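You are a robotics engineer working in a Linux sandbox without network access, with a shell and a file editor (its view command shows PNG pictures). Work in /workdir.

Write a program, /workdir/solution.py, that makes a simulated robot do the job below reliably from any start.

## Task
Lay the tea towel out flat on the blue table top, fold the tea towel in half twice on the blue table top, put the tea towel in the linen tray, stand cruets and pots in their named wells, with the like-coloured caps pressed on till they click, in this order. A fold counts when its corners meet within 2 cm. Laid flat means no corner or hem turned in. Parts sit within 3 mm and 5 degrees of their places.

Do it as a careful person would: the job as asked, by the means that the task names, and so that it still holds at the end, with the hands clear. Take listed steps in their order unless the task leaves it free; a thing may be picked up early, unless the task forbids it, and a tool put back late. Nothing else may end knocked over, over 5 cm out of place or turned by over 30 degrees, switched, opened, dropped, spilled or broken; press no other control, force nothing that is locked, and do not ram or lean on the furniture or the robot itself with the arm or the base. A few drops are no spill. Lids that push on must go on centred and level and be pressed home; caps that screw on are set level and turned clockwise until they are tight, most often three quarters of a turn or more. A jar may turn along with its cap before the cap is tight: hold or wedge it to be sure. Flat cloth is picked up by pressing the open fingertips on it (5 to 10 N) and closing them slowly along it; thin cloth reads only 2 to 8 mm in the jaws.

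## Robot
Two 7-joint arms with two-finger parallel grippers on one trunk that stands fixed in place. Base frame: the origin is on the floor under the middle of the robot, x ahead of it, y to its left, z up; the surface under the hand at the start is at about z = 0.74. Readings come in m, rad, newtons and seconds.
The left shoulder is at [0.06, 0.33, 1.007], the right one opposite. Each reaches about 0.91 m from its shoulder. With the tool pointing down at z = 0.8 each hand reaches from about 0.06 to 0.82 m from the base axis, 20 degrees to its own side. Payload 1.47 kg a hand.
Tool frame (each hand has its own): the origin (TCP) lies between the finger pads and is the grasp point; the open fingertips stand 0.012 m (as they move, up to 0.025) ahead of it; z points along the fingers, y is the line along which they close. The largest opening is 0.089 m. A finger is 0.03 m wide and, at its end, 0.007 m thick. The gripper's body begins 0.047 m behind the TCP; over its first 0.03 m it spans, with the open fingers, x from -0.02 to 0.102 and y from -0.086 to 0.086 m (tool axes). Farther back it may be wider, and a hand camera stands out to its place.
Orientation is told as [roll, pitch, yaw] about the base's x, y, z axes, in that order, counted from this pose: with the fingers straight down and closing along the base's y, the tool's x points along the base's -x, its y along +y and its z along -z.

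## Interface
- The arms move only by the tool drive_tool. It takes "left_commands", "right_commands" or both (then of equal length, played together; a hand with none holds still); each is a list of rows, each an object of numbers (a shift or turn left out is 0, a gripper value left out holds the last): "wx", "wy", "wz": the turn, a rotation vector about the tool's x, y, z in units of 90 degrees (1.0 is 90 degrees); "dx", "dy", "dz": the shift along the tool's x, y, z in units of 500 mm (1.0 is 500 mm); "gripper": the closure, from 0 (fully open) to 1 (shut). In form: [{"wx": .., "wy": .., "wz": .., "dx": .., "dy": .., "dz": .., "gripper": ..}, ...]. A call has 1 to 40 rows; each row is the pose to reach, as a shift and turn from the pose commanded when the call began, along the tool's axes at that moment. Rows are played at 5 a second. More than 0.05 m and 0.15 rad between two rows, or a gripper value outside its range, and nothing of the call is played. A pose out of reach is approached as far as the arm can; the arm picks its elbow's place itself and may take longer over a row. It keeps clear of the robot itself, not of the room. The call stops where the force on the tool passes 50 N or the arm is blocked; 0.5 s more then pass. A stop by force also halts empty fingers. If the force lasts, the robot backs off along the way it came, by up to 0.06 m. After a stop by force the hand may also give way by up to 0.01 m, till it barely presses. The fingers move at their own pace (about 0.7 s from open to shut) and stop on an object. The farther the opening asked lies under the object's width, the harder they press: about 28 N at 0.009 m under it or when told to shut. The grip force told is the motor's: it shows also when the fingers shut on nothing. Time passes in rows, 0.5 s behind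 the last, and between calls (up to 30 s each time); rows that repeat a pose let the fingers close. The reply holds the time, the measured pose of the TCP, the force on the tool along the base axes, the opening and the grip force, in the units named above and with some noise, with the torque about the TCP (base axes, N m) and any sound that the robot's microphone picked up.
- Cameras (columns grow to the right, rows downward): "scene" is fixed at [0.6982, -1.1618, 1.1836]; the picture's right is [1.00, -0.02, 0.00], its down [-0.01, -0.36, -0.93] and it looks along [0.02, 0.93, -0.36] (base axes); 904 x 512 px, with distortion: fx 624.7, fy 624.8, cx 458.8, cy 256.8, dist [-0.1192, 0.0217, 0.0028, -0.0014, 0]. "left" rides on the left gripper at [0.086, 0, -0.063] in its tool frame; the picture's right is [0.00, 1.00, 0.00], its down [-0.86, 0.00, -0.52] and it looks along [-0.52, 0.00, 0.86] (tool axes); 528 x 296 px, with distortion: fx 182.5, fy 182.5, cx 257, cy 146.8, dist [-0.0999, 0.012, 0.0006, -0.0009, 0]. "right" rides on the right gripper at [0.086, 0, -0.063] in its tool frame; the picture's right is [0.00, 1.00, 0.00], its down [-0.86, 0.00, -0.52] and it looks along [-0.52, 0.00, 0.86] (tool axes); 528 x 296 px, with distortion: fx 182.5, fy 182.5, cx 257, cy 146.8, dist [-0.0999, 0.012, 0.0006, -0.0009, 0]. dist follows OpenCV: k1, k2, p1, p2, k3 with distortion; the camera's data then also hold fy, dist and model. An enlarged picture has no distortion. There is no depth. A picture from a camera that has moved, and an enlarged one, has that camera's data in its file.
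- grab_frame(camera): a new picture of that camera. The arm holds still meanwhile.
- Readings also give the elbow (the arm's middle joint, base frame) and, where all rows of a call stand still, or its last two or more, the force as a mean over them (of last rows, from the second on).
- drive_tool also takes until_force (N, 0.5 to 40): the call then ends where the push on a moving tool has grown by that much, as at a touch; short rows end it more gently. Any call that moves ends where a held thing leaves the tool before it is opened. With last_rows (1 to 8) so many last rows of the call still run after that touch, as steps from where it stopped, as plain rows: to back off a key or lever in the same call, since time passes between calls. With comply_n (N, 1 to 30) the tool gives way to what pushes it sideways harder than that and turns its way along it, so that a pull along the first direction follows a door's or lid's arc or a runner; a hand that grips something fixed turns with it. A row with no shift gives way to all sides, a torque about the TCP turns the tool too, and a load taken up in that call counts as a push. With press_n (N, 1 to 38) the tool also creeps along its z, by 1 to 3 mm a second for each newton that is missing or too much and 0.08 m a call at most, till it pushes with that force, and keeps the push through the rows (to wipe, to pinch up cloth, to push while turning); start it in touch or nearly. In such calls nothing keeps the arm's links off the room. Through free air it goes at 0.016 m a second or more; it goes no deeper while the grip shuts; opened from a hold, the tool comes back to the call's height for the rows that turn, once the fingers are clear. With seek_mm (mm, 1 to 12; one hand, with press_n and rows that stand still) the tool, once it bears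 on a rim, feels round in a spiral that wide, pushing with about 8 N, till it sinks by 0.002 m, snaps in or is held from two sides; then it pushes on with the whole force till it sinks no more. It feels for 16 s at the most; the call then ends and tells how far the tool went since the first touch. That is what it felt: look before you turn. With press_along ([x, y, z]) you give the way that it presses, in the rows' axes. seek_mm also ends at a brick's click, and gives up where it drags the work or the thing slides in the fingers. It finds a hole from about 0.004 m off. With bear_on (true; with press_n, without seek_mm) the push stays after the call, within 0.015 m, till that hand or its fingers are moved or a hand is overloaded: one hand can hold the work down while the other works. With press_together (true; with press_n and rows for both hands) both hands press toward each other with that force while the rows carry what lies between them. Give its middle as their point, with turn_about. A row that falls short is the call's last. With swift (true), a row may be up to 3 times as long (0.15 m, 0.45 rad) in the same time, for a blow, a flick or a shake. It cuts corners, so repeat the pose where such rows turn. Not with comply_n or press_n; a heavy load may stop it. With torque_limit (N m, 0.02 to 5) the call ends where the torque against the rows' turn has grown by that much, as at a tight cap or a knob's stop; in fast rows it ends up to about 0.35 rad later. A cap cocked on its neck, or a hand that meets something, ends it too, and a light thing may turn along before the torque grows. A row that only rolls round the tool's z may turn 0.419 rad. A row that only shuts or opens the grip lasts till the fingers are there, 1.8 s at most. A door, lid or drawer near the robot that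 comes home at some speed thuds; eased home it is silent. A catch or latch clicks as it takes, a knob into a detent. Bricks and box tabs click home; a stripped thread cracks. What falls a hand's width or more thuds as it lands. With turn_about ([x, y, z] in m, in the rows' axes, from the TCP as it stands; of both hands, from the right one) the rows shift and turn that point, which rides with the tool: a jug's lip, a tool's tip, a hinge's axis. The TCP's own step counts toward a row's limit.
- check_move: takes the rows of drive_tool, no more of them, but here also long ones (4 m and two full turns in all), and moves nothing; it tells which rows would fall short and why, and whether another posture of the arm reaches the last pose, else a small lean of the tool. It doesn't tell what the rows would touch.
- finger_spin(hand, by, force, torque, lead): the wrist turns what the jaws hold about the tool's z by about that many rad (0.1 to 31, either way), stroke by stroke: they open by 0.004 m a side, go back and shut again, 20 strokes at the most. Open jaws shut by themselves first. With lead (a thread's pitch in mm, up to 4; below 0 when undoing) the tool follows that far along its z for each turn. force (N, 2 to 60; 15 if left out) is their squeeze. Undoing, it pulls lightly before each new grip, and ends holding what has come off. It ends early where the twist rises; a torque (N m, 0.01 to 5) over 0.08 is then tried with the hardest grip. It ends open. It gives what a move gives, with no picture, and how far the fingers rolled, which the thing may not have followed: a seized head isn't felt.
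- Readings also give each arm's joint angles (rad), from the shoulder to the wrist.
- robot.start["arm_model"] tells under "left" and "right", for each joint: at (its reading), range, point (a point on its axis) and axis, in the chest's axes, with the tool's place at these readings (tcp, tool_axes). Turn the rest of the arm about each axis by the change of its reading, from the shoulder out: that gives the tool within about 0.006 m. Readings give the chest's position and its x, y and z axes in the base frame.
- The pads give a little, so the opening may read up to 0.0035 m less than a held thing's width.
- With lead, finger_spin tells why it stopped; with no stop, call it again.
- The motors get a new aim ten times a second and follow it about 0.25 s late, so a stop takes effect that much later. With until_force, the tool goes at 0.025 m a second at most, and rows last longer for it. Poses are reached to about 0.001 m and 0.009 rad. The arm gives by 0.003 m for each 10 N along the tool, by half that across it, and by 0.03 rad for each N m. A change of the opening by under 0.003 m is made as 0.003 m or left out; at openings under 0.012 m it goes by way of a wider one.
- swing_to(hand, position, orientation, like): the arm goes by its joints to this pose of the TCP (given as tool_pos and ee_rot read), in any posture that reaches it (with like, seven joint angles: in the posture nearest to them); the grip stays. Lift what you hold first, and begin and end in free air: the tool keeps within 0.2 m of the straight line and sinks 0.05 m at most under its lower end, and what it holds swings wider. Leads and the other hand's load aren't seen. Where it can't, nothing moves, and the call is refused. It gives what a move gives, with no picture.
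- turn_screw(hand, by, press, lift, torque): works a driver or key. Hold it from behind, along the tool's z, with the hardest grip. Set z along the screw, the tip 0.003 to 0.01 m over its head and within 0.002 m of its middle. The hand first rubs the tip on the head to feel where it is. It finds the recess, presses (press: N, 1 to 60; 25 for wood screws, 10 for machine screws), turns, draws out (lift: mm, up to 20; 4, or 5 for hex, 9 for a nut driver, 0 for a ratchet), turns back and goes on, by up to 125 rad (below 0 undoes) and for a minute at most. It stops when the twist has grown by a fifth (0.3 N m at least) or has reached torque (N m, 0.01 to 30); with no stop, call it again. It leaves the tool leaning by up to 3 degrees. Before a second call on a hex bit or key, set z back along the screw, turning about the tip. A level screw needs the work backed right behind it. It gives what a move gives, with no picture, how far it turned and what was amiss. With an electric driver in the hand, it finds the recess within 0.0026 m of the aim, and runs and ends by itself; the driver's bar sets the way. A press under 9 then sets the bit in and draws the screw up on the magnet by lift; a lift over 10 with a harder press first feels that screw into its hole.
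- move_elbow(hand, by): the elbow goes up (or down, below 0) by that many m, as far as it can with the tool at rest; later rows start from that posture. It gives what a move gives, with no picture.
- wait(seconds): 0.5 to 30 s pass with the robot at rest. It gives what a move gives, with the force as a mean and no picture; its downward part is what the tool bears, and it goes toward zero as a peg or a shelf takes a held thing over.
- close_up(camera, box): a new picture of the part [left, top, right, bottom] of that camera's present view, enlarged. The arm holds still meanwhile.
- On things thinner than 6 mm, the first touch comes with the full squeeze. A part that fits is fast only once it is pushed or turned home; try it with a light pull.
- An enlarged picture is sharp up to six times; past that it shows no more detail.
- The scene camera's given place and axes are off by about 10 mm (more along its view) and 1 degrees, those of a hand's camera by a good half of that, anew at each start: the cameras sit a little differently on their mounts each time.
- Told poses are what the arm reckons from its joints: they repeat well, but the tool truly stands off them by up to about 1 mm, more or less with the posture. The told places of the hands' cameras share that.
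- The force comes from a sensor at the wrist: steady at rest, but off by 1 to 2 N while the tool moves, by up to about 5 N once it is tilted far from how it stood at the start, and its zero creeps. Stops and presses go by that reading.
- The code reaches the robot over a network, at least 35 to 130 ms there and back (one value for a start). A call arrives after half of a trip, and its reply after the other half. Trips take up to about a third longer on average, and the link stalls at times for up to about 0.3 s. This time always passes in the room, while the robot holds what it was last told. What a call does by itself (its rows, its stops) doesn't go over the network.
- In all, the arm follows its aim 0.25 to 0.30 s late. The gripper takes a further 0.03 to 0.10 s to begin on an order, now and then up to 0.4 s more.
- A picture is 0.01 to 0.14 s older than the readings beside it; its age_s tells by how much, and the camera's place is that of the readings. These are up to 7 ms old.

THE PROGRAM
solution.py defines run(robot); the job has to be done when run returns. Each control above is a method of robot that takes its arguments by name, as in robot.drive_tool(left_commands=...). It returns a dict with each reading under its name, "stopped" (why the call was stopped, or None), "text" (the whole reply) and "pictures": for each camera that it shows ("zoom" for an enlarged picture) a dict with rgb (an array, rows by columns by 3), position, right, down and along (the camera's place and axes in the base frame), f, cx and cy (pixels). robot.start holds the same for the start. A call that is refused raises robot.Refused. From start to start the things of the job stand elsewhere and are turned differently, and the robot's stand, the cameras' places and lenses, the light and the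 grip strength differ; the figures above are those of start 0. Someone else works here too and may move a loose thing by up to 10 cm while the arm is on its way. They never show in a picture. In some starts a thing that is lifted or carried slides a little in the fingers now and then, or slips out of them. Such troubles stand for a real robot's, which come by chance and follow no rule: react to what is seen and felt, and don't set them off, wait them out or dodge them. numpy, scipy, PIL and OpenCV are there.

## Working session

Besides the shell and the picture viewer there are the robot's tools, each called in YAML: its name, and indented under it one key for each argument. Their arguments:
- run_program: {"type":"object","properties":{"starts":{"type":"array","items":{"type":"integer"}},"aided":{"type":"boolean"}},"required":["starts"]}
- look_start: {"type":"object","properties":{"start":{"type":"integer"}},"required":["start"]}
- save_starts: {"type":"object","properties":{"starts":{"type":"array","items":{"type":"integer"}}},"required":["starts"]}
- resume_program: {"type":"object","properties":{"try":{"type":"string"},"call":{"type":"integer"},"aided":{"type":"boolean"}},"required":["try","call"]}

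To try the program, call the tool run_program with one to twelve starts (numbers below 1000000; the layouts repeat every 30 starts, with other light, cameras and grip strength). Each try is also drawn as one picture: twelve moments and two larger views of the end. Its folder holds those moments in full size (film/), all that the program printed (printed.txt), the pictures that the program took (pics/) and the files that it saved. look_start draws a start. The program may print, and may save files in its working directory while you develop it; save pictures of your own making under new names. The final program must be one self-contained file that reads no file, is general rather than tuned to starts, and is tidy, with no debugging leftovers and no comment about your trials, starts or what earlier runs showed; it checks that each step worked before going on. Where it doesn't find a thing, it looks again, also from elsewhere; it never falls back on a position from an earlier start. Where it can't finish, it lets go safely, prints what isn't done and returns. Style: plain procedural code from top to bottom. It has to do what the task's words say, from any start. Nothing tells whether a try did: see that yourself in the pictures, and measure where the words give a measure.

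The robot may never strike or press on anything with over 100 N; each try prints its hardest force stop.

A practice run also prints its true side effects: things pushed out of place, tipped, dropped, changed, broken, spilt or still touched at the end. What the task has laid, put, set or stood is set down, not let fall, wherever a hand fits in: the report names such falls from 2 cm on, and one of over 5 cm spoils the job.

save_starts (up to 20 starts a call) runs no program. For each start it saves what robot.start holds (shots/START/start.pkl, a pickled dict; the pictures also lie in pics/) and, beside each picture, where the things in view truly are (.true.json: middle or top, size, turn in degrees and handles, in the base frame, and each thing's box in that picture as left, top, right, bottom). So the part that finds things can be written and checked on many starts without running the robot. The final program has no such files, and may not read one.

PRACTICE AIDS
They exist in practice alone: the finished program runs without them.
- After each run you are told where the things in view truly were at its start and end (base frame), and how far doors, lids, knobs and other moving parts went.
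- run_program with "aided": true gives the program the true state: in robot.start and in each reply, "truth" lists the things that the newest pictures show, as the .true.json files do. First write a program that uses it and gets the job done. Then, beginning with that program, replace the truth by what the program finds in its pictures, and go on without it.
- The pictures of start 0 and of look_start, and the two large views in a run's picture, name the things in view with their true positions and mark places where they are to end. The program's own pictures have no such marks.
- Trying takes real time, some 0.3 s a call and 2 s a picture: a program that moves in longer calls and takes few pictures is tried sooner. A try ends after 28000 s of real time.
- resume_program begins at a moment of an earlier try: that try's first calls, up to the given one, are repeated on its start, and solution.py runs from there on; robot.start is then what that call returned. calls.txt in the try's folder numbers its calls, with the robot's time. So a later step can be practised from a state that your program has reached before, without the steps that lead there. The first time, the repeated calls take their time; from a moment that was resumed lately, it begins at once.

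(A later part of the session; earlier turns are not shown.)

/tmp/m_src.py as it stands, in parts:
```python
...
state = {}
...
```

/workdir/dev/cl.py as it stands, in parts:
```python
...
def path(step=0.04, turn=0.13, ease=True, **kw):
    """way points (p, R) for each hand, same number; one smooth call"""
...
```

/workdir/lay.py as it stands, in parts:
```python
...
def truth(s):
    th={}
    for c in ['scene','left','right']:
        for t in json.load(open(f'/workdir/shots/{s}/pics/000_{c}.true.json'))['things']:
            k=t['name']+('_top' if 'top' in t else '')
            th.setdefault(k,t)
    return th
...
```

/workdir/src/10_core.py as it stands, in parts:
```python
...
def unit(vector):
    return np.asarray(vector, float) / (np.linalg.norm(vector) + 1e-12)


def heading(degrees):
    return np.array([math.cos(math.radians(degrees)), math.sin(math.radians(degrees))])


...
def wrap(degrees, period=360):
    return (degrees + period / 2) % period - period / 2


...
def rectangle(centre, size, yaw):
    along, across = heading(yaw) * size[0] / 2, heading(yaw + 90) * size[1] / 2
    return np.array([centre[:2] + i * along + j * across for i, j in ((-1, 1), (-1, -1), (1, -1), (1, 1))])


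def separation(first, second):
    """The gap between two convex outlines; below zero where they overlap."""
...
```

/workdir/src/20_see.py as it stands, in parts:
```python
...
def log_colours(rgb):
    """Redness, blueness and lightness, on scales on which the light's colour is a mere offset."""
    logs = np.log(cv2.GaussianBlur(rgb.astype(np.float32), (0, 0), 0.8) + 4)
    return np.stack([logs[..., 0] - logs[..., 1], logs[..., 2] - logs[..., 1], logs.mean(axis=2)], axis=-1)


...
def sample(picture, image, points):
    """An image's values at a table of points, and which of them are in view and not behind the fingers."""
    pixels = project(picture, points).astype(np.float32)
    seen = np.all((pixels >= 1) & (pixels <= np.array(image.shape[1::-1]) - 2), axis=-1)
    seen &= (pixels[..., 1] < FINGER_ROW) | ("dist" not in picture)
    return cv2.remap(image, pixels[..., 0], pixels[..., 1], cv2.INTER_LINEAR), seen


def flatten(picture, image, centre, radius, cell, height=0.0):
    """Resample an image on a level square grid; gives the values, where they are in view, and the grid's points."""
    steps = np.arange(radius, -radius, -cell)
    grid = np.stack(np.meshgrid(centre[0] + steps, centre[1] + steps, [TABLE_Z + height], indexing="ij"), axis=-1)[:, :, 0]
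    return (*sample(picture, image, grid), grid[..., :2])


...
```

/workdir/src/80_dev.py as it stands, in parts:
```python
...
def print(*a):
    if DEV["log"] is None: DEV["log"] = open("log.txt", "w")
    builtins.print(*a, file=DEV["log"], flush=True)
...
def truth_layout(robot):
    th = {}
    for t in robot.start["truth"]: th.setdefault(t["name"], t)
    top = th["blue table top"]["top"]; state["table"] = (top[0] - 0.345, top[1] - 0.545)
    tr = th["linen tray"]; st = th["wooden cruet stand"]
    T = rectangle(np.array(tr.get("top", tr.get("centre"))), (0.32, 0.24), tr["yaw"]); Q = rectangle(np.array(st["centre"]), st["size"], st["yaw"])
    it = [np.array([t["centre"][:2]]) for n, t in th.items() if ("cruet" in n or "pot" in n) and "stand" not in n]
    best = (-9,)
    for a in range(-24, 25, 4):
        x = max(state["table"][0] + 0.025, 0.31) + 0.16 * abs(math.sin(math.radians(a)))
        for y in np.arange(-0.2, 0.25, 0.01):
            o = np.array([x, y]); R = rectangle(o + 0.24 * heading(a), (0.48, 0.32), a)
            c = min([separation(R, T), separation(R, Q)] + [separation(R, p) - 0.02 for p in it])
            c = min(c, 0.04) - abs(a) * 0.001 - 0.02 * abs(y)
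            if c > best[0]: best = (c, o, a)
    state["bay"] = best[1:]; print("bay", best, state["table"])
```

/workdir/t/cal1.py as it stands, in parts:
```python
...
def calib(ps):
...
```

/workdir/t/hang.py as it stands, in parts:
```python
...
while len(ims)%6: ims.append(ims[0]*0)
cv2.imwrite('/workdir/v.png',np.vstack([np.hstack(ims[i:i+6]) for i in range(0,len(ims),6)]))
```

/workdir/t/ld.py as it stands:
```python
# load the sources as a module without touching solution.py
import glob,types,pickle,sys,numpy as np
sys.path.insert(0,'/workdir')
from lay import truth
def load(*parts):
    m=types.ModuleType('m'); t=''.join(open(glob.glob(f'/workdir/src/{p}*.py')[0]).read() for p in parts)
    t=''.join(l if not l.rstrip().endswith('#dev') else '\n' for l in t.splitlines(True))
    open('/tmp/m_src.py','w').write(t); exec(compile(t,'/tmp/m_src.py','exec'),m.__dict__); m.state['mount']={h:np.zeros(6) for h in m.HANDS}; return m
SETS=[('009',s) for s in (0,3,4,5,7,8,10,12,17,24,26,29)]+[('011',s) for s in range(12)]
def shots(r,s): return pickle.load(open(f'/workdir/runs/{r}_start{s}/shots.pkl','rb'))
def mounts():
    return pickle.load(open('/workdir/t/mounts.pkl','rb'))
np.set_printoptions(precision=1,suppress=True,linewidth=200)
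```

```bash
cd /workdir && cat > t/cal3.py <<'E'
import sys; sys.path.insert(0,'/workdir/t')
from ld import *
import cal1
for r,s in sorted(SETS,key=lambda x:x[1])[:16]:
    sh=shots(r,s); o=''
    for h in('left','right'):
        m,n,e,sd=cal1.calib([p for p in sh if p['hand']==h and p['tag'][:3]=='cal']); o+=' %s %d %.2f sd%s'%(m*1000,sum(n),e,np.round(sd*1000).astype(int))
    print(r,s,o)
E
python3 t/cal3.py
```

```text
009 0  [ -0.9   2.3 -10.1 -15.4   8.1 -14.2] 359 0.78 sd[0 0 1 1 1 3] [-3.2 -0.8 -6.7  6.2 -0.5 -1.6] 218 0.55 sd[1 1 1 1 4 7]
011 0  [ -2.    0.7  -0.1 -11.1   4.6   8.8] 643 0.70 sd[0 1 4 0 1 3] [ -0.1   0.1  -3.9   9.6  -5.2 -11.3] 323 0.80 sd[ 0  3 12  0  1  3]
011 1  [  3.6   4.5   0.9  -2.7   3.3 -29.9] 546 0.52 sd[0 1 4 0 1 3] [  3.7  -5.    0.   11.8  11.8 -12.8] 273 1.31 sd[0 1 4 0 1 5]
011 2  [-8.8  5.9  0.1 -8.   6.6  2. ] 214 0.62 sd[0 1 4 0 1 5] [-0.7  0.6 -0.6 -4.9 -5.4 -4.6] 247 0.46 sd[1 1 4 0 1 6]
009 3  [ 0.2 -7.   9.7 -2.5 10.1  3.6] 220 0.63 sd[0 1 1 2 2 4] [ 4.  -6.1  8.7 -4.3  0.5  2.8] 104 0.65 sd[1 1 1 1 4 7]
011 3  [ 0.3 -6.4  2.8 -5.1 12.1 -0.7] 419 0.59 sd[0 2 8 0 1 3] [  4.9  -3.5  -0.5  -4.4   4.3 -15.1] 238 0.70 sd[0 1 4 0 1 6]
009 4  [-0.5  6.9 -4.7  0.4  1.7 18.7] 140 0.69 sd[0 1 2 2 2 5] [ -5.9  -2.1 -12.9   2.1   0.8   4.1] 181 0.39 sd[1 1 1 1 4 8]
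011 4  [  2.5  -0.9  -0.8 -14.5  -3.8  25.9] 127 1.05 sd[0 1 4 0 2 7] [ -6.2  -2.9  -1.5   4.2  11.5 -27.9] 323 0.50 sd[0 1 5 0 1 4]
009 5  [-7.   4.9 -4.2 11.1 -2.6 -9.3] 37 0.35 sd[1 2 2 3 4 7] [  4.7  -2.3   2.8 -13.2   0.5  21.2] 198 0.76 sd[1 1 1 1 4 6]
011 5  [-12.9   1.4   0.4   2.7  12.2   1.6] 107 0.64 sd[0 1 4 1 2 7] [  7.  -24.3 121.4  -1.2   8.4 -23.7] 254 1.52 sd[ 0  5 23  0  1  5]
011 6  [ 2.1 -5.2 -1.7 -3.3 -1.   0. ] 325 0.52 sd[0 1 5 1 1 3] [  3.3   5.    0.9  10.2   1.  -16.8] 240 0.70 sd[1 1 4 0 1 6]
009 7  [ -4.9   2.   -6.8   2.3 -20.9  25.3] 172 0.58 sd[0 1 1 2 3 5] [  5.8   1.    6.3 -11.3  -0.7  11.6] 194 0.53 sd[1 1 1 1 5 9]
011 7  [ -6.7  13.5 -65.8  -6.  -13.4  23.1] 378 0.70 sd[ 0  3 13  0  1  4] [  4.2   1.6   1.2 -11.9   6.4 -10.2] 304 1.23 sd[0 1 4 0 1 4]
009 8  [ 8.6 -3.7 -4.9  2.2 10.1 -0.4] 169 0.59 sd[0 1 1 1 1 2] [-0.8 -3.1 -1.2 -4.1  5.2 -2.1] 85 1.02 sd[1 1 2 2 5 7]
011 8  [ 9.8 -4.6  0.4  2.9  6.6  0.2] 476 0.44 sd[0 1 4 0 0 2] [-2.2 -5.1 -0.5 -6.9  6.5  4.6] 255 1.06 sd[0 1 4 1 1 6]
011 9  [-3.8 -1.3 -1.4 -2.4  2.3 20.6] 260 0.89 sd[0 1 5 0 1 4] [  7.6  -5.9   0.9 -14.5   4.3  -4. ] 333 0.58 sd[0 1 4 0 1 4]
```

```bash
cd /workdir && cat > t/geo1.py <<'E'
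import sys; sys.path.insert(0,'/workdir/t')
from ld import *
import cv2
m=load(10,20,30); M=mounts()
acc=[];ref=None
for r,s in SETS:
    sh=shots(r,s); t=truth(s)['wooden cruet stand']; m.state['mount']=M[r,s]
    p=[q for q in sh if 'stand' in q['tag']][0]
    st=np.arange(-0.08,0.08,0.00025); U,V=np.meshgrid(st,-st)
    P=np.array(t['centre'][:2])+U[...,None]*m.heading(t['yaw'])+V[...,None]*m.heading(t['yaw']+90)
    P=np.concatenate([P,np.full(U.shape+(1,),0.764)],-1)
    im=m.sample(p,p['rgb'],P)[0].astype(np.float32); im*=100/np.median(im[200:440,200:440,0])
    g=np.log(im[...,2]+5)
    if ref is None: ref=g
    W=np.eye(2,3,dtype=np.float32)
    try:
        for sg in (12,4,1.5): _,W=cv2.findTransformECC(cv2.GaussianBlur(ref,(0,0),sg),cv2.GaussianBlur(g,(0,0),sg),W,cv2.MOTION_AFFINE)
    except Exception as e: print('fail',s); continue
    c=(W@[320,320,1]-320)/4; print(r,s,c,np.round(np.linalg.det(W[:,:2])**.5,3),round(np.degrees(W[1,0]),1),end=' | ')
    acc.append((cv2.warpAffine(im,W,(640,640),flags=cv2.WARP_INVERSE_MAP|cv2.INTER_LINEAR),W))
Wm=np.median([a[1] for a in acc],0); av=cv2.warpAffine(np.mean([a[0] for a in acc],0),Wm,(640,640))
av=np.clip(av*1.6,0,255).astype(np.uint8)[...,::-1].copy(); cv2.imwrite('/tmp/stand.png',av)
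av=cv2.resize(av,None,fx=1.5,fy=1.5)
for k in range(-70,71,10):
    u=int(480+k*6); cv2.line(av,(u,0),(u,12),(0,255,255)); cv2.line(av,(0,u),(12,u),(0,255,255)); cv2.putText(av,str(k),(u-10,26),0,.4,(0,255,255)); cv2.putText(av,str(-k),(14,u+4),0,.4,(0,255,255))
cv2.imwrite('/workdir/v.png',av)
g=np.log(cv2.imread('/tmp/stand.png').astype(np.float32).mean(2))
from scipy import ndimage
L,n=ndimage.label(ndimage.binary_opening(g<np.median(g[200:440,200:440])-0.35,iterations=8))
for i in range(1,n+1):
    y,x=np.nonzero(L==i); print('\nwell',(x.mean()-320)/4,-(y.mean()-320)/4,'r',np.sqrt(len(x)/np.pi)/4,end='')
    print(np.round([100*ndimage.map_coordinates(g,[y.mean()+4*r*np.sin(np.arange(0,6.28,.1)),x.mean()+4*r*np.cos(np.arange(0,6.28,.1))],order=1).mean() for r in np.arange(16,29,.5)]).astype(int))
E
python3 t/geo1.py
```

```text
009 0 [-0. -0.] 1.0 0.0 | 009 3 [-1.  -0.4] 1.012 2.3 | 009 4 [-1.9  0.2] 0.991 1.3 | 009 5 [-2.6 -1.1] 0.972 3.3 | 009 7 [0.7 0.7] 0.996 0.4 | 009 8 [-2.7  1.2] 1.0 0.1 | 009 10 [-0.2  3.8] 1.023 -4.2 | 009 12 [-0.3 -0.7] 0.986 0.0 | 009 17 [-2.3  1.1] 1.011 0.2 | 009 24 [-1.5  0.4] 0.988 0.2 | 009 26 [-2.3  1. ] 1.013 -0.9 | 009 29 [ 0.3 -0.5] 0.978 -0.5 | 011 0 [1.5 1.6] 0.96 -1.4 | 011 1 [-2.8  0.8] 0.985 -0.4 | 011 2 [-1.4  0.2] 0.998 0.2 | 011 3 [0.3 0.9] 1.032 -2.0 | 011 4 [-2.1 -0.2] 0.947 -0.1 | 011 5 [-2.3 -1. ] 1.004 -0.8 | 011 6 [-2.5  0.7] 1.018 0.2 | 011 7 [-1.8 -0.1] 1.01 -0.4 | 011 8 [-1.7  2.1] 0.988 0.9 | 011 9 [-2.3 -0.3] 0.963 0.0 | 011 10 [-0.7  1.2] 0.952 0.4 | 011 11 [-3.4  3. ] 1.023 -2.2 | 
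well -32.64508753592892 39.36701942339518 r 21.37321864880235[373 368 364 363 364 366 369 374 381 395 418 441 459 470 477 481 482 483 483 483 483 484 485 486 487 488]

well 32.15561535779656 39.3562276649525 r 21.36577088530458[375 371 368 367 367 369 373 377 383 394 417 441 459 470 477 480 482 482 482 482 483 483 484 486 487 489]

well -32.46907171523294 -29.973622986098988 r 18.494428000680895[366 372 379 389 409 436 456 467 472 476 478 479 479 480 480 481 481 482 482 483 483 485 486 486 486 486]

well 32.4828133262824 -29.903093601269177 r 18.40060452974632[359 366 373 386 412 440 461 471 477 480 482 483 483 483 483 483 483 483 484 485 486 487 488 488 489 489]/workdir/t/geo1.py:27: RuntimeWarning: divide by zero encountered in log
  g=np.log(cv2.imread('/tmp/stand.png').astype(np.float32).mean(2))
```

View /workdir/v.png

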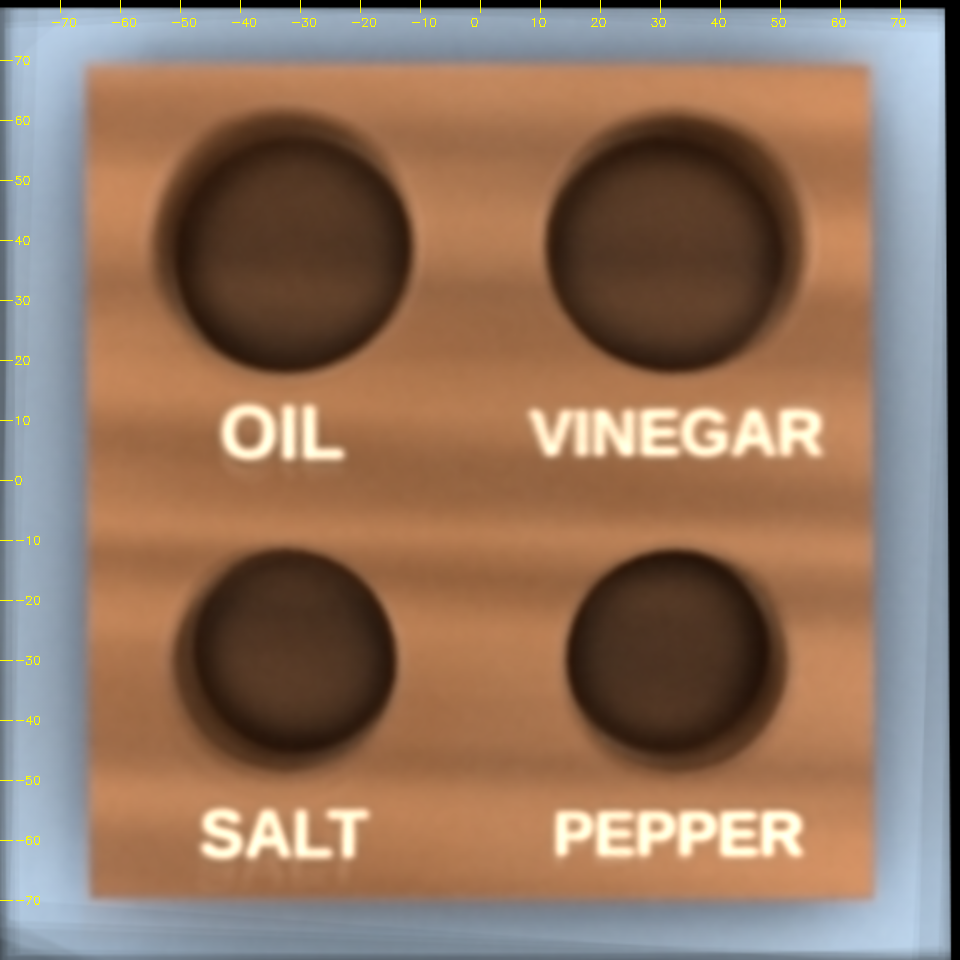

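```bash
cd /workdir && cat > t/geo2.py <<'E'
import sys; sys.path.insert(0,'/workdir/t')
from ld import *
import cv2
from scipy import ndimage
m=load(10,20,30); M=mounts()
# side profile from the scene pictures, averaged
out=[]
for name in ('oil cruet','vinegar cruet','salt pot','pepper pot','green cruet cap'):
    acc=[];ref=None
    for s in range(30):
        p=dict(pickle.load(open(f'/workdir/shots/{s}/start.pkl','rb'))['pictures']['scene'],hand='left'); t=truth(s).get(name)
        if not t or t['centre'][1]>-0.38 : continue
        c=np.array(t['centre']); d=m.unit((c-p['position'])[:2]); n=np.array([d[1],-d[0],0])
        U,Z=np.meshgrid(np.arange(-.05,.05,.00025),np.arange(.13,-.03,-.00025))
        P=np.array([c[0],c[1],.74])+U[...,None]*n+Z[...,None]*[0,0,1]
        im=m.sample(p,p['rgb'],P)[0]; acc.append((t['centre'][1],im))
    acc.sort(key=lambda a:a[0]); out.append(acc[1][1])
im=np.hstack(out)[...,::-1].copy()
im=np.clip(im*1.5,0,255).astype(np.uint8)
cv2.imwrite('/workdir/v.png',cv2.resize(im,None,fx=.8,fy=.8))
# radial edge profile at the top's height
for name,h in (('oil cruet',.102),('vinegar cruet',.102),('salt pot',.06),('pepper pot',.06),('green cruet cap',.02)):
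    R=np.arange(.003,.017,.0005); tot=[]
    for r,s in SETS[:12]:
        p=[q for q in shots(r,s) if q['tag']==name][0]; m.state['mount']=M[r,s]; c=np.array(truth(s)[name]['centre'])
        im=m.flatten(p,m.log_colours(p['rgb']),c,.03,.00025,h)[0]
        gx,gy=[cv2.Sobel(im,cv2.CV_32F,*a)/8 for a in((1,0),(0,1))]; a=np.arange(0,6.28,.13)
        S=np.zeros((len(R),81,81))
        for i,rad in enumerate(R):
            for an in a:
                x,y=int(round(120+rad*4000*np.cos(an))),int(round(120+rad*4000*np.sin(an)))
                S[i]+=np.sqrt(np.linalg.norm(gx[y-40:y+41,x-40:x+41]*np.cos(an)+gy[y-40:y+41,x-40:x+41]*np.sin(an),axis=-1))
        i,y,x=np.unravel_index(S.argmax(),S.shape); tot.append(S[:,y,x]/S.max()); print('%.1f'%(R[i]*1000),end=' ')
    print(name,np.round(np.median(tot,0)*100).astype(int))
E
python3 t/geo2.py
```

```text
5.5 5.5 5.0 5.0 5.5 5.5 5.5 5.0 5.5 5.5 5.5 5.0 oil cruet [ 25  25  34  52  88 100  49  37  61  72  54  43  38  37  36  30  29  29  31  34  35  32  30  29  29  28  28  28  31]
5.5 5.5 3.0 5.0 5.5 5.5 5.5 5.0 5.5 5.5 5.5 5.0 vinegar cruet [ 28  27  33  48  88 100  51  37  59  70  58  43  38  38  37  34  32  30  31  32  33  35  32  30  28  28  26  28  27]
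17.0 12.5 12.0 12.0 12.0 12.0 12.5 11.5 12.0 12.0 17.0 11.5 salt pot [24 25 24 24 24 23 24 23 24 23 25 25 25 26 24 26 36 71 95 68 47 44 42 40 38 37 36 37 37]
12.0 12.5 12.0 12.0 12.0 12.0 12.5 11.5 12.0 12.0 12.0 11.5 pepper pot [ 32  35  35  33  30  34  33  32  29  28  27  28  28  28  27  31  40  79 100  70  52  40  36  36  34  34  34  34  34]
13.0 13.5 13.0 13.0 13.0 13.0 13.5 13.0 13.0 13.0 13.5 13.0 green cruet cap [ 26  27  27  27  27  26  27  27  27  27  29  28  29  29  28  30  31  35  45  74 100  95  66  41  32  33  32  34  35]
```

View /workdir/v.png

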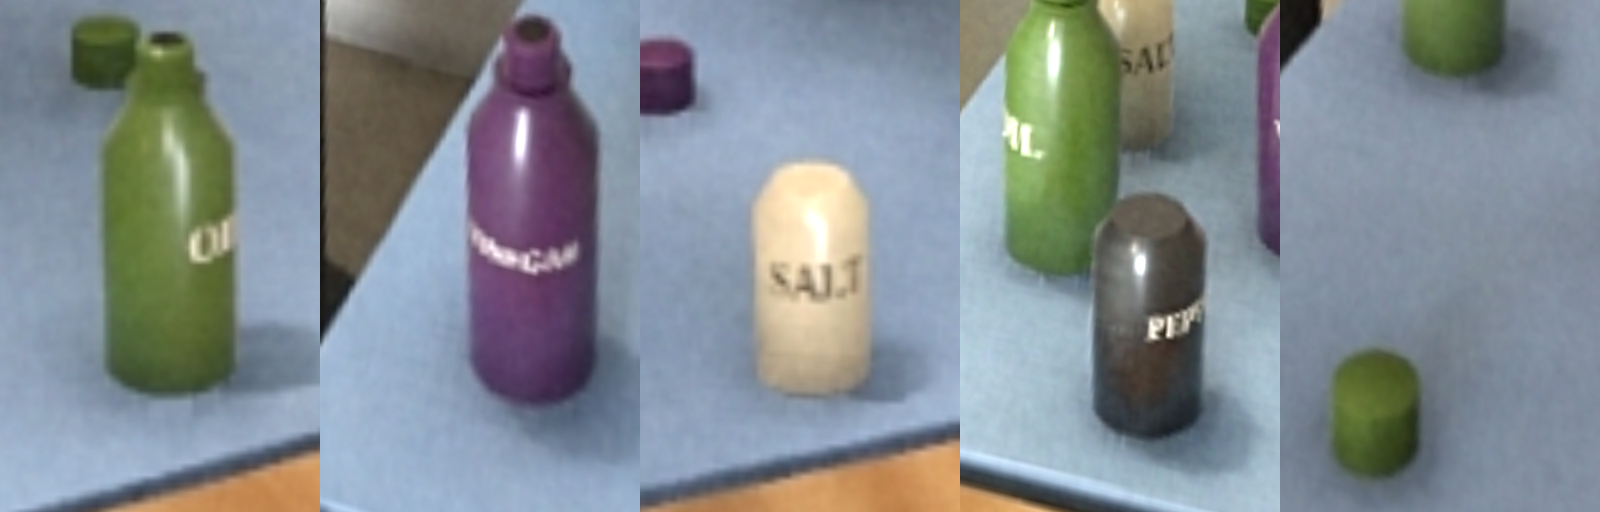

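```bash
cd /workdir && cat > t/room2.py <<'E'
import sys; sys.path.insert(0,'/workdir/t')
from ld import *
import math
m=load(10)
for s in range(30):
    th=truth(s); top=th['blue table top_top']['top']; fx,ry=top[0]-.345,top[1]-.545
    tr=th.get('linen tray') or th['linen tray_top']; st=th['wooden cruet stand']
    T=m.rectangle(np.array(tr.get('centre',tr.get('top'))),(.32,.24),tr['yaw']); Q=m.rectangle(np.array(st['centre']),st['size'],st['yaw'])
    res=[]
    for lim in (0,12,24):
        best=(-9,)
        for a in range(-lim,lim+1,4):
            x=max(fx+.02,.30)+.16*abs(math.sin(math.radians(a)))
            for y in np.arange(-.25,.3,.005):
                R=m.rectangle(np.array([x,y])+.24*m.heading(a),(.48,.32),a); c=min(m.separation(R,T),m.separation(R,Q))
                if R[:,1].max()<T[:,1].mean()+.05 and R[:,1].min()>Q[:,1].mean()-.05 and c>best[0]: best=(c,y,a)
        res.append('%4.0f y%+.2f a%+3d'%(best[0]*1000,best[1],best[2]))
    print('%2d front %.3f'%(s,fx),' | '.join(res),' tray',np.round(T.mean(0),2).tolist(),int(m.wrap(tr['yaw'],180)),'left room %.0f'%((ry+1.09-T[:,1].max())*1000),'stand',np.round(Q.mean(0),2).tolist(),'heap y %.2f'%th['tea towel']['centre'][1])
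E
python3 t/room2.py
```

```text
 0 front 0.385    1 y-0.02 a +0 |   19 y-0.07 a+12 |   19 y-0.07 a+12  tray [0.64, 0.28] 11 left room 63 stand [0.7, -0.28] heap y -0.03
 1 front 0.385   66 y+0.10 a +0 |   66 y+0.10 a +0 |   66 y+0.10 a +0  tray [0.69, 0.45] -2 left room 22 stand [0.77, -0.22] heap y 0.09
 2 front 0.335  128 y-0.03 a +0 |  130 y-0.01 a -4 |  130 y-0.01 a -4  tray [0.63, 0.38] -4 left room 30 stand [0.74, -0.42] heap y -0.03
 3 front 0.385   41 y-0.02 a +0 |   66 y-0.08 a+12 |   78 y-0.11 a+20  tray [0.67, 0.35] 23 left room 20 stand [0.81, -0.31] heap y 0.00
 4 front 0.335   49 y-0.00 a +0 |   50 y+0.02 a -4 |   50 y+0.02 a -4  tray [0.52, 0.34] -4 left room 28 stand [0.68, -0.29] heap y -0.08
 5 front 0.235   54 y-0.05 a +0 |   74 y-0.11 a+12 |   84 y-0.15 a+24  tray [0.56, 0.33] 24 left room 86 stand [0.68, -0.36] heap y -0.00
 6 front 0.285   62 y+0.07 a +0 |   65 y+0.02 a +8 |   65 y+0.02 a +8  tray [0.5, 0.43] -9 left room 70 stand [0.74, -0.23] heap y 0.11
 7 front 0.435  106 y+0.01 a +0 |  109 y+0.00 a +4 |  109 y+0.00 a +4  tray [0.7, 0.41] 6 left room 47 stand [0.73, -0.32] heap y 0.04
 8 front 0.285   41 y+0.10 a +0 |   49 y+0.06 a +8 |   49 y+0.06 a +8  tray [0.47, 0.42] 2 left room 95 stand [0.76, -0.17] heap y 0.13
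 9 front 0.385   48 y-0.10 a +0 |   49 y-0.08 a -4 |   49 y-0.08 a -4  tray [0.66, 0.26] -13 left room 84 stand [0.79, -0.4] heap y -0.04
10 front 0.385   42 y-0.06 a +0 |   72 y-0.11 a+12 |   81 y-0.14 a+20  tray [0.61, 0.3] 18 left room 126 stand [0.82, -0.36] heap y 0.05
11 front 0.385  119 y-0.04 a +0 |  122 y-0.02 a -4 |  122 y-0.02 a -4  tray [0.68, 0.37] -6 left room 39 stand [0.67, -0.41] heap y 0.00
12 front 0.335   64 y-0.17 a +0 |   83 y-0.23 a+12 |   87 y-0.24 a+16  tray [0.62, 0.23] 25 left room 93 stand [0.82, -0.47] heap y -0.06
13 front 0.385   85 y+0.02 a +0 |   85 y+0.02 a +0 |   85 y+0.02 a +0  tray [0.6, 0.39] -1 left room 35 stand [0.72, -0.31] heap y 0.03
14 front 0.335  122 y+0.08 a +0 |  126 y+0.06 a +4 |  126 y+0.06 a +4  tray [0.66, 0.49] 2 left room 31 stand [0.67, -0.28] heap y 0.12
15 front 0.335   87 y-0.14 a +0 |  108 y-0.19 a+12 |  116 y-0.22 a+24  tray [0.56, 0.28] 25 left room 41 stand [0.69, -0.49] heap y -0.04
16 front 0.335   56 y-0.05 a +0 |   81 y-0.12 a+12 |   93 y-0.16 a+20  tray [0.66, 0.33] 21 left room 46 stand [0.82, -0.37] heap y 0.01
17 front 0.385   55 y-0.07 a +0 |   67 y-0.13 a +8 |   67 y-0.13 a +8  tray [0.63, 0.27] 2 left room 103 stand [0.85, -0.38] heap y -0.06
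18 front 0.285   90 y-0.14 a +0 |   99 y-0.18 a +8 |   99 y-0.18 a +8  tray [0.47, 0.24] 3 left room 129 stand [0.65, -0.47] heap y -0.03
19 front 0.285   24 y-0.12 a +0 |   26 y-0.16 a +8 |   26 y-0.16 a +8  tray [0.53, 0.24] -22 left room 85 stand [0.69, -0.4] heap y -0.07
20 front 0.235   54 y-0.03 a +0 |   54 y-0.03 a +0 |   54 y-0.03 a +0  tray [0.54, 0.34] -15 left room 102 stand [0.66, -0.32] heap y -0.01
21 front 0.285   99 y+0.10 a +0 |  101 y+0.08 a +4 |  101 y+0.08 a +4  tray [0.6, 0.48] 1 left room 37 stand [0.7, -0.25] heap y 0.07
22 front 0.335   50 y+0.05 a +0 |   53 y+0.07 a -4 |   53 y+0.07 a -4  tray [0.66, 0.41] -16 left room 72 stand [0.71, -0.26] heap y 0.13
23 front 0.335   31 y-0.04 a +0 |   31 y-0.04 a +0 |   31 y-0.04 a +0  tray [0.67, 0.32] -17 left room 116 stand [0.78, -0.3] heap y 0.04Traceback (most recent call last):
  File "/workdir/t/room2.py", line 6, in <module>
    th=truth(s); top=th['blue table top_top']['top']; fx,ry=top[0]-.345,top[1]-.545
                     ~~^^^^^^^^^^^^^^^^^^^^^^
KeyError: 'blue table top_top'
```

```bash
cd /workdir && python3 - <<'E'
import json
for s in range(24,30):
    for c in ['scene','left','right']:
        print(s,c,[t['name'] for t in json.load(open(f'/workdir/shots/{s}/pics/000_{c}.true.json'))['things'] if 'top' in t or 'tray' in t['name']],end=' ')
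    print()
E
cat room.py | head -12
```

```text
24 scene ['linen tray'] 24 left ['linen tray'] 24 right ['linen tray'] 
25 scene ['blue table top', 'linen tray'] 25 left ['blue table top', 'linen tray'] 25 right ['blue table top', 'linen tray'] 
26 scene ['blue table top', 'linen tray', 'linen tray'] 26 left ['blue table top', 'linen tray', 'linen tray'] 26 right ['blue table top', 'linen tray', 'linen tray'] 
27 scene ['blue table top', 'linen tray', 'linen tray'] 27 left ['blue table top', 'linen tray', 'linen tray'] 27 right ['blue table top', 'linen tray', 'linen tray'] 
28 scene ['blue table top', 'linen tray', 'linen tray'] 28 left ['blue table top', 'linen tray', 'linen tray'] 28 right ['blue table top', 'linen tray', 'linen tray'] 
29 scene ['blue table top', 'linen tray', 'linen tray'] 29 left ['blue table top', 'linen tray', 'linen tray'] 29 right ['blue table top', 'linen tray', 'linen tray'] 
from lay import *
def rect(c,sz,yaw):
    a=np.radians(yaw);u=np.array([np.cos(a),np.sin(a)]);v=np.array([-u[1],u[0]])
    return np.array([np.array(c[:2])+u*i*sz[0]/2+v*j*sz[1]/2 for i,j in[(1,1),(1,-1),(-1,-1),(-1,1)]])
def sep(A,B):
    best=-9
    for P,Q in((A,B),(B,A)):
        for i in range(4):
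            e=P[(i+1)%4]-P[i]; n=np.array([-e[1],e[0]])/np.linalg.norm(e)
            if n@(P[i]-P.mean(0))<0:n=-n
            best=max(best,((Q-P[i])@n).min())
    return best
```

```bash
cd /workdir && sed -i "s/for s in range(30):/for s in range(25,30):/" t/room2.py && python3 t/room2.py; python3 - <<'E'
from lay import truth
T=truth(24); print({k:(v.get('centre',v.get('top')),v.get('yaw')) for k,v in T.items()})
E
```

```text
25 front 0.285   32 y+0.03 a +0 |   49 y-0.00 a +8 |   49 y-0.00 a +8  tray [0.58, 0.36] 8 left room 41 stand [0.79, -0.24] heap y -0.04
26 front 0.285   48 y-0.06 a +0 |   52 y-0.02 a -8 |   52 y-0.02 a -8  tray [0.54, 0.3] -15 left room 133 stand [0.53, -0.34] heap y -0.03
27 front 0.385   58 y-0.10 a +0 |   58 y-0.10 a +0 |   58 y-0.10 a +0  tray [0.64, 0.24] -2 left room 125 stand [0.79, -0.42] heap y -0.08
28 front 0.285   40 y-0.02 a +0 |   43 y-0.07 a +8 |   43 y-0.07 a +8  tray [0.53, 0.31] -2 left room 113 stand [0.71, -0.31] heap y -0.03
29 front 0.335  -43 y-0.09 a +0 |  -24 y-0.14 a+12 |   -7 y-0.17 a+24  tray [0.56, 0.2] 28 left room 111 stand [0.76, -0.28] heap y -0.07
{'tea towel': ([0.613, -0.078, 0.758], None), 'linen tray_top': ([0.678, 0.289, 0.745], 168.0), 'wooden cruet stand': ([0.796, -0.339, 0.752], 105.0), 'oil cruet': ([0.561, -0.253, 0.791], -154.0), 'vinegar cruet': ([0.521, -0.37, 0.791], 42.0), 'salt pot': ([0.613, -0.373, 0.77], -172.0), 'pepper pot': ([0.615, -0.506, 0.77], 160.0), 'green cruet cap': ([0.429, -0.4, 0.75], -22.0), 'purple cruet cap': ([0.505, -0.542, 0.75], 135.0), 'red thumb nut': ([0.52, -0.69, 0.748], 90.0)}
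```

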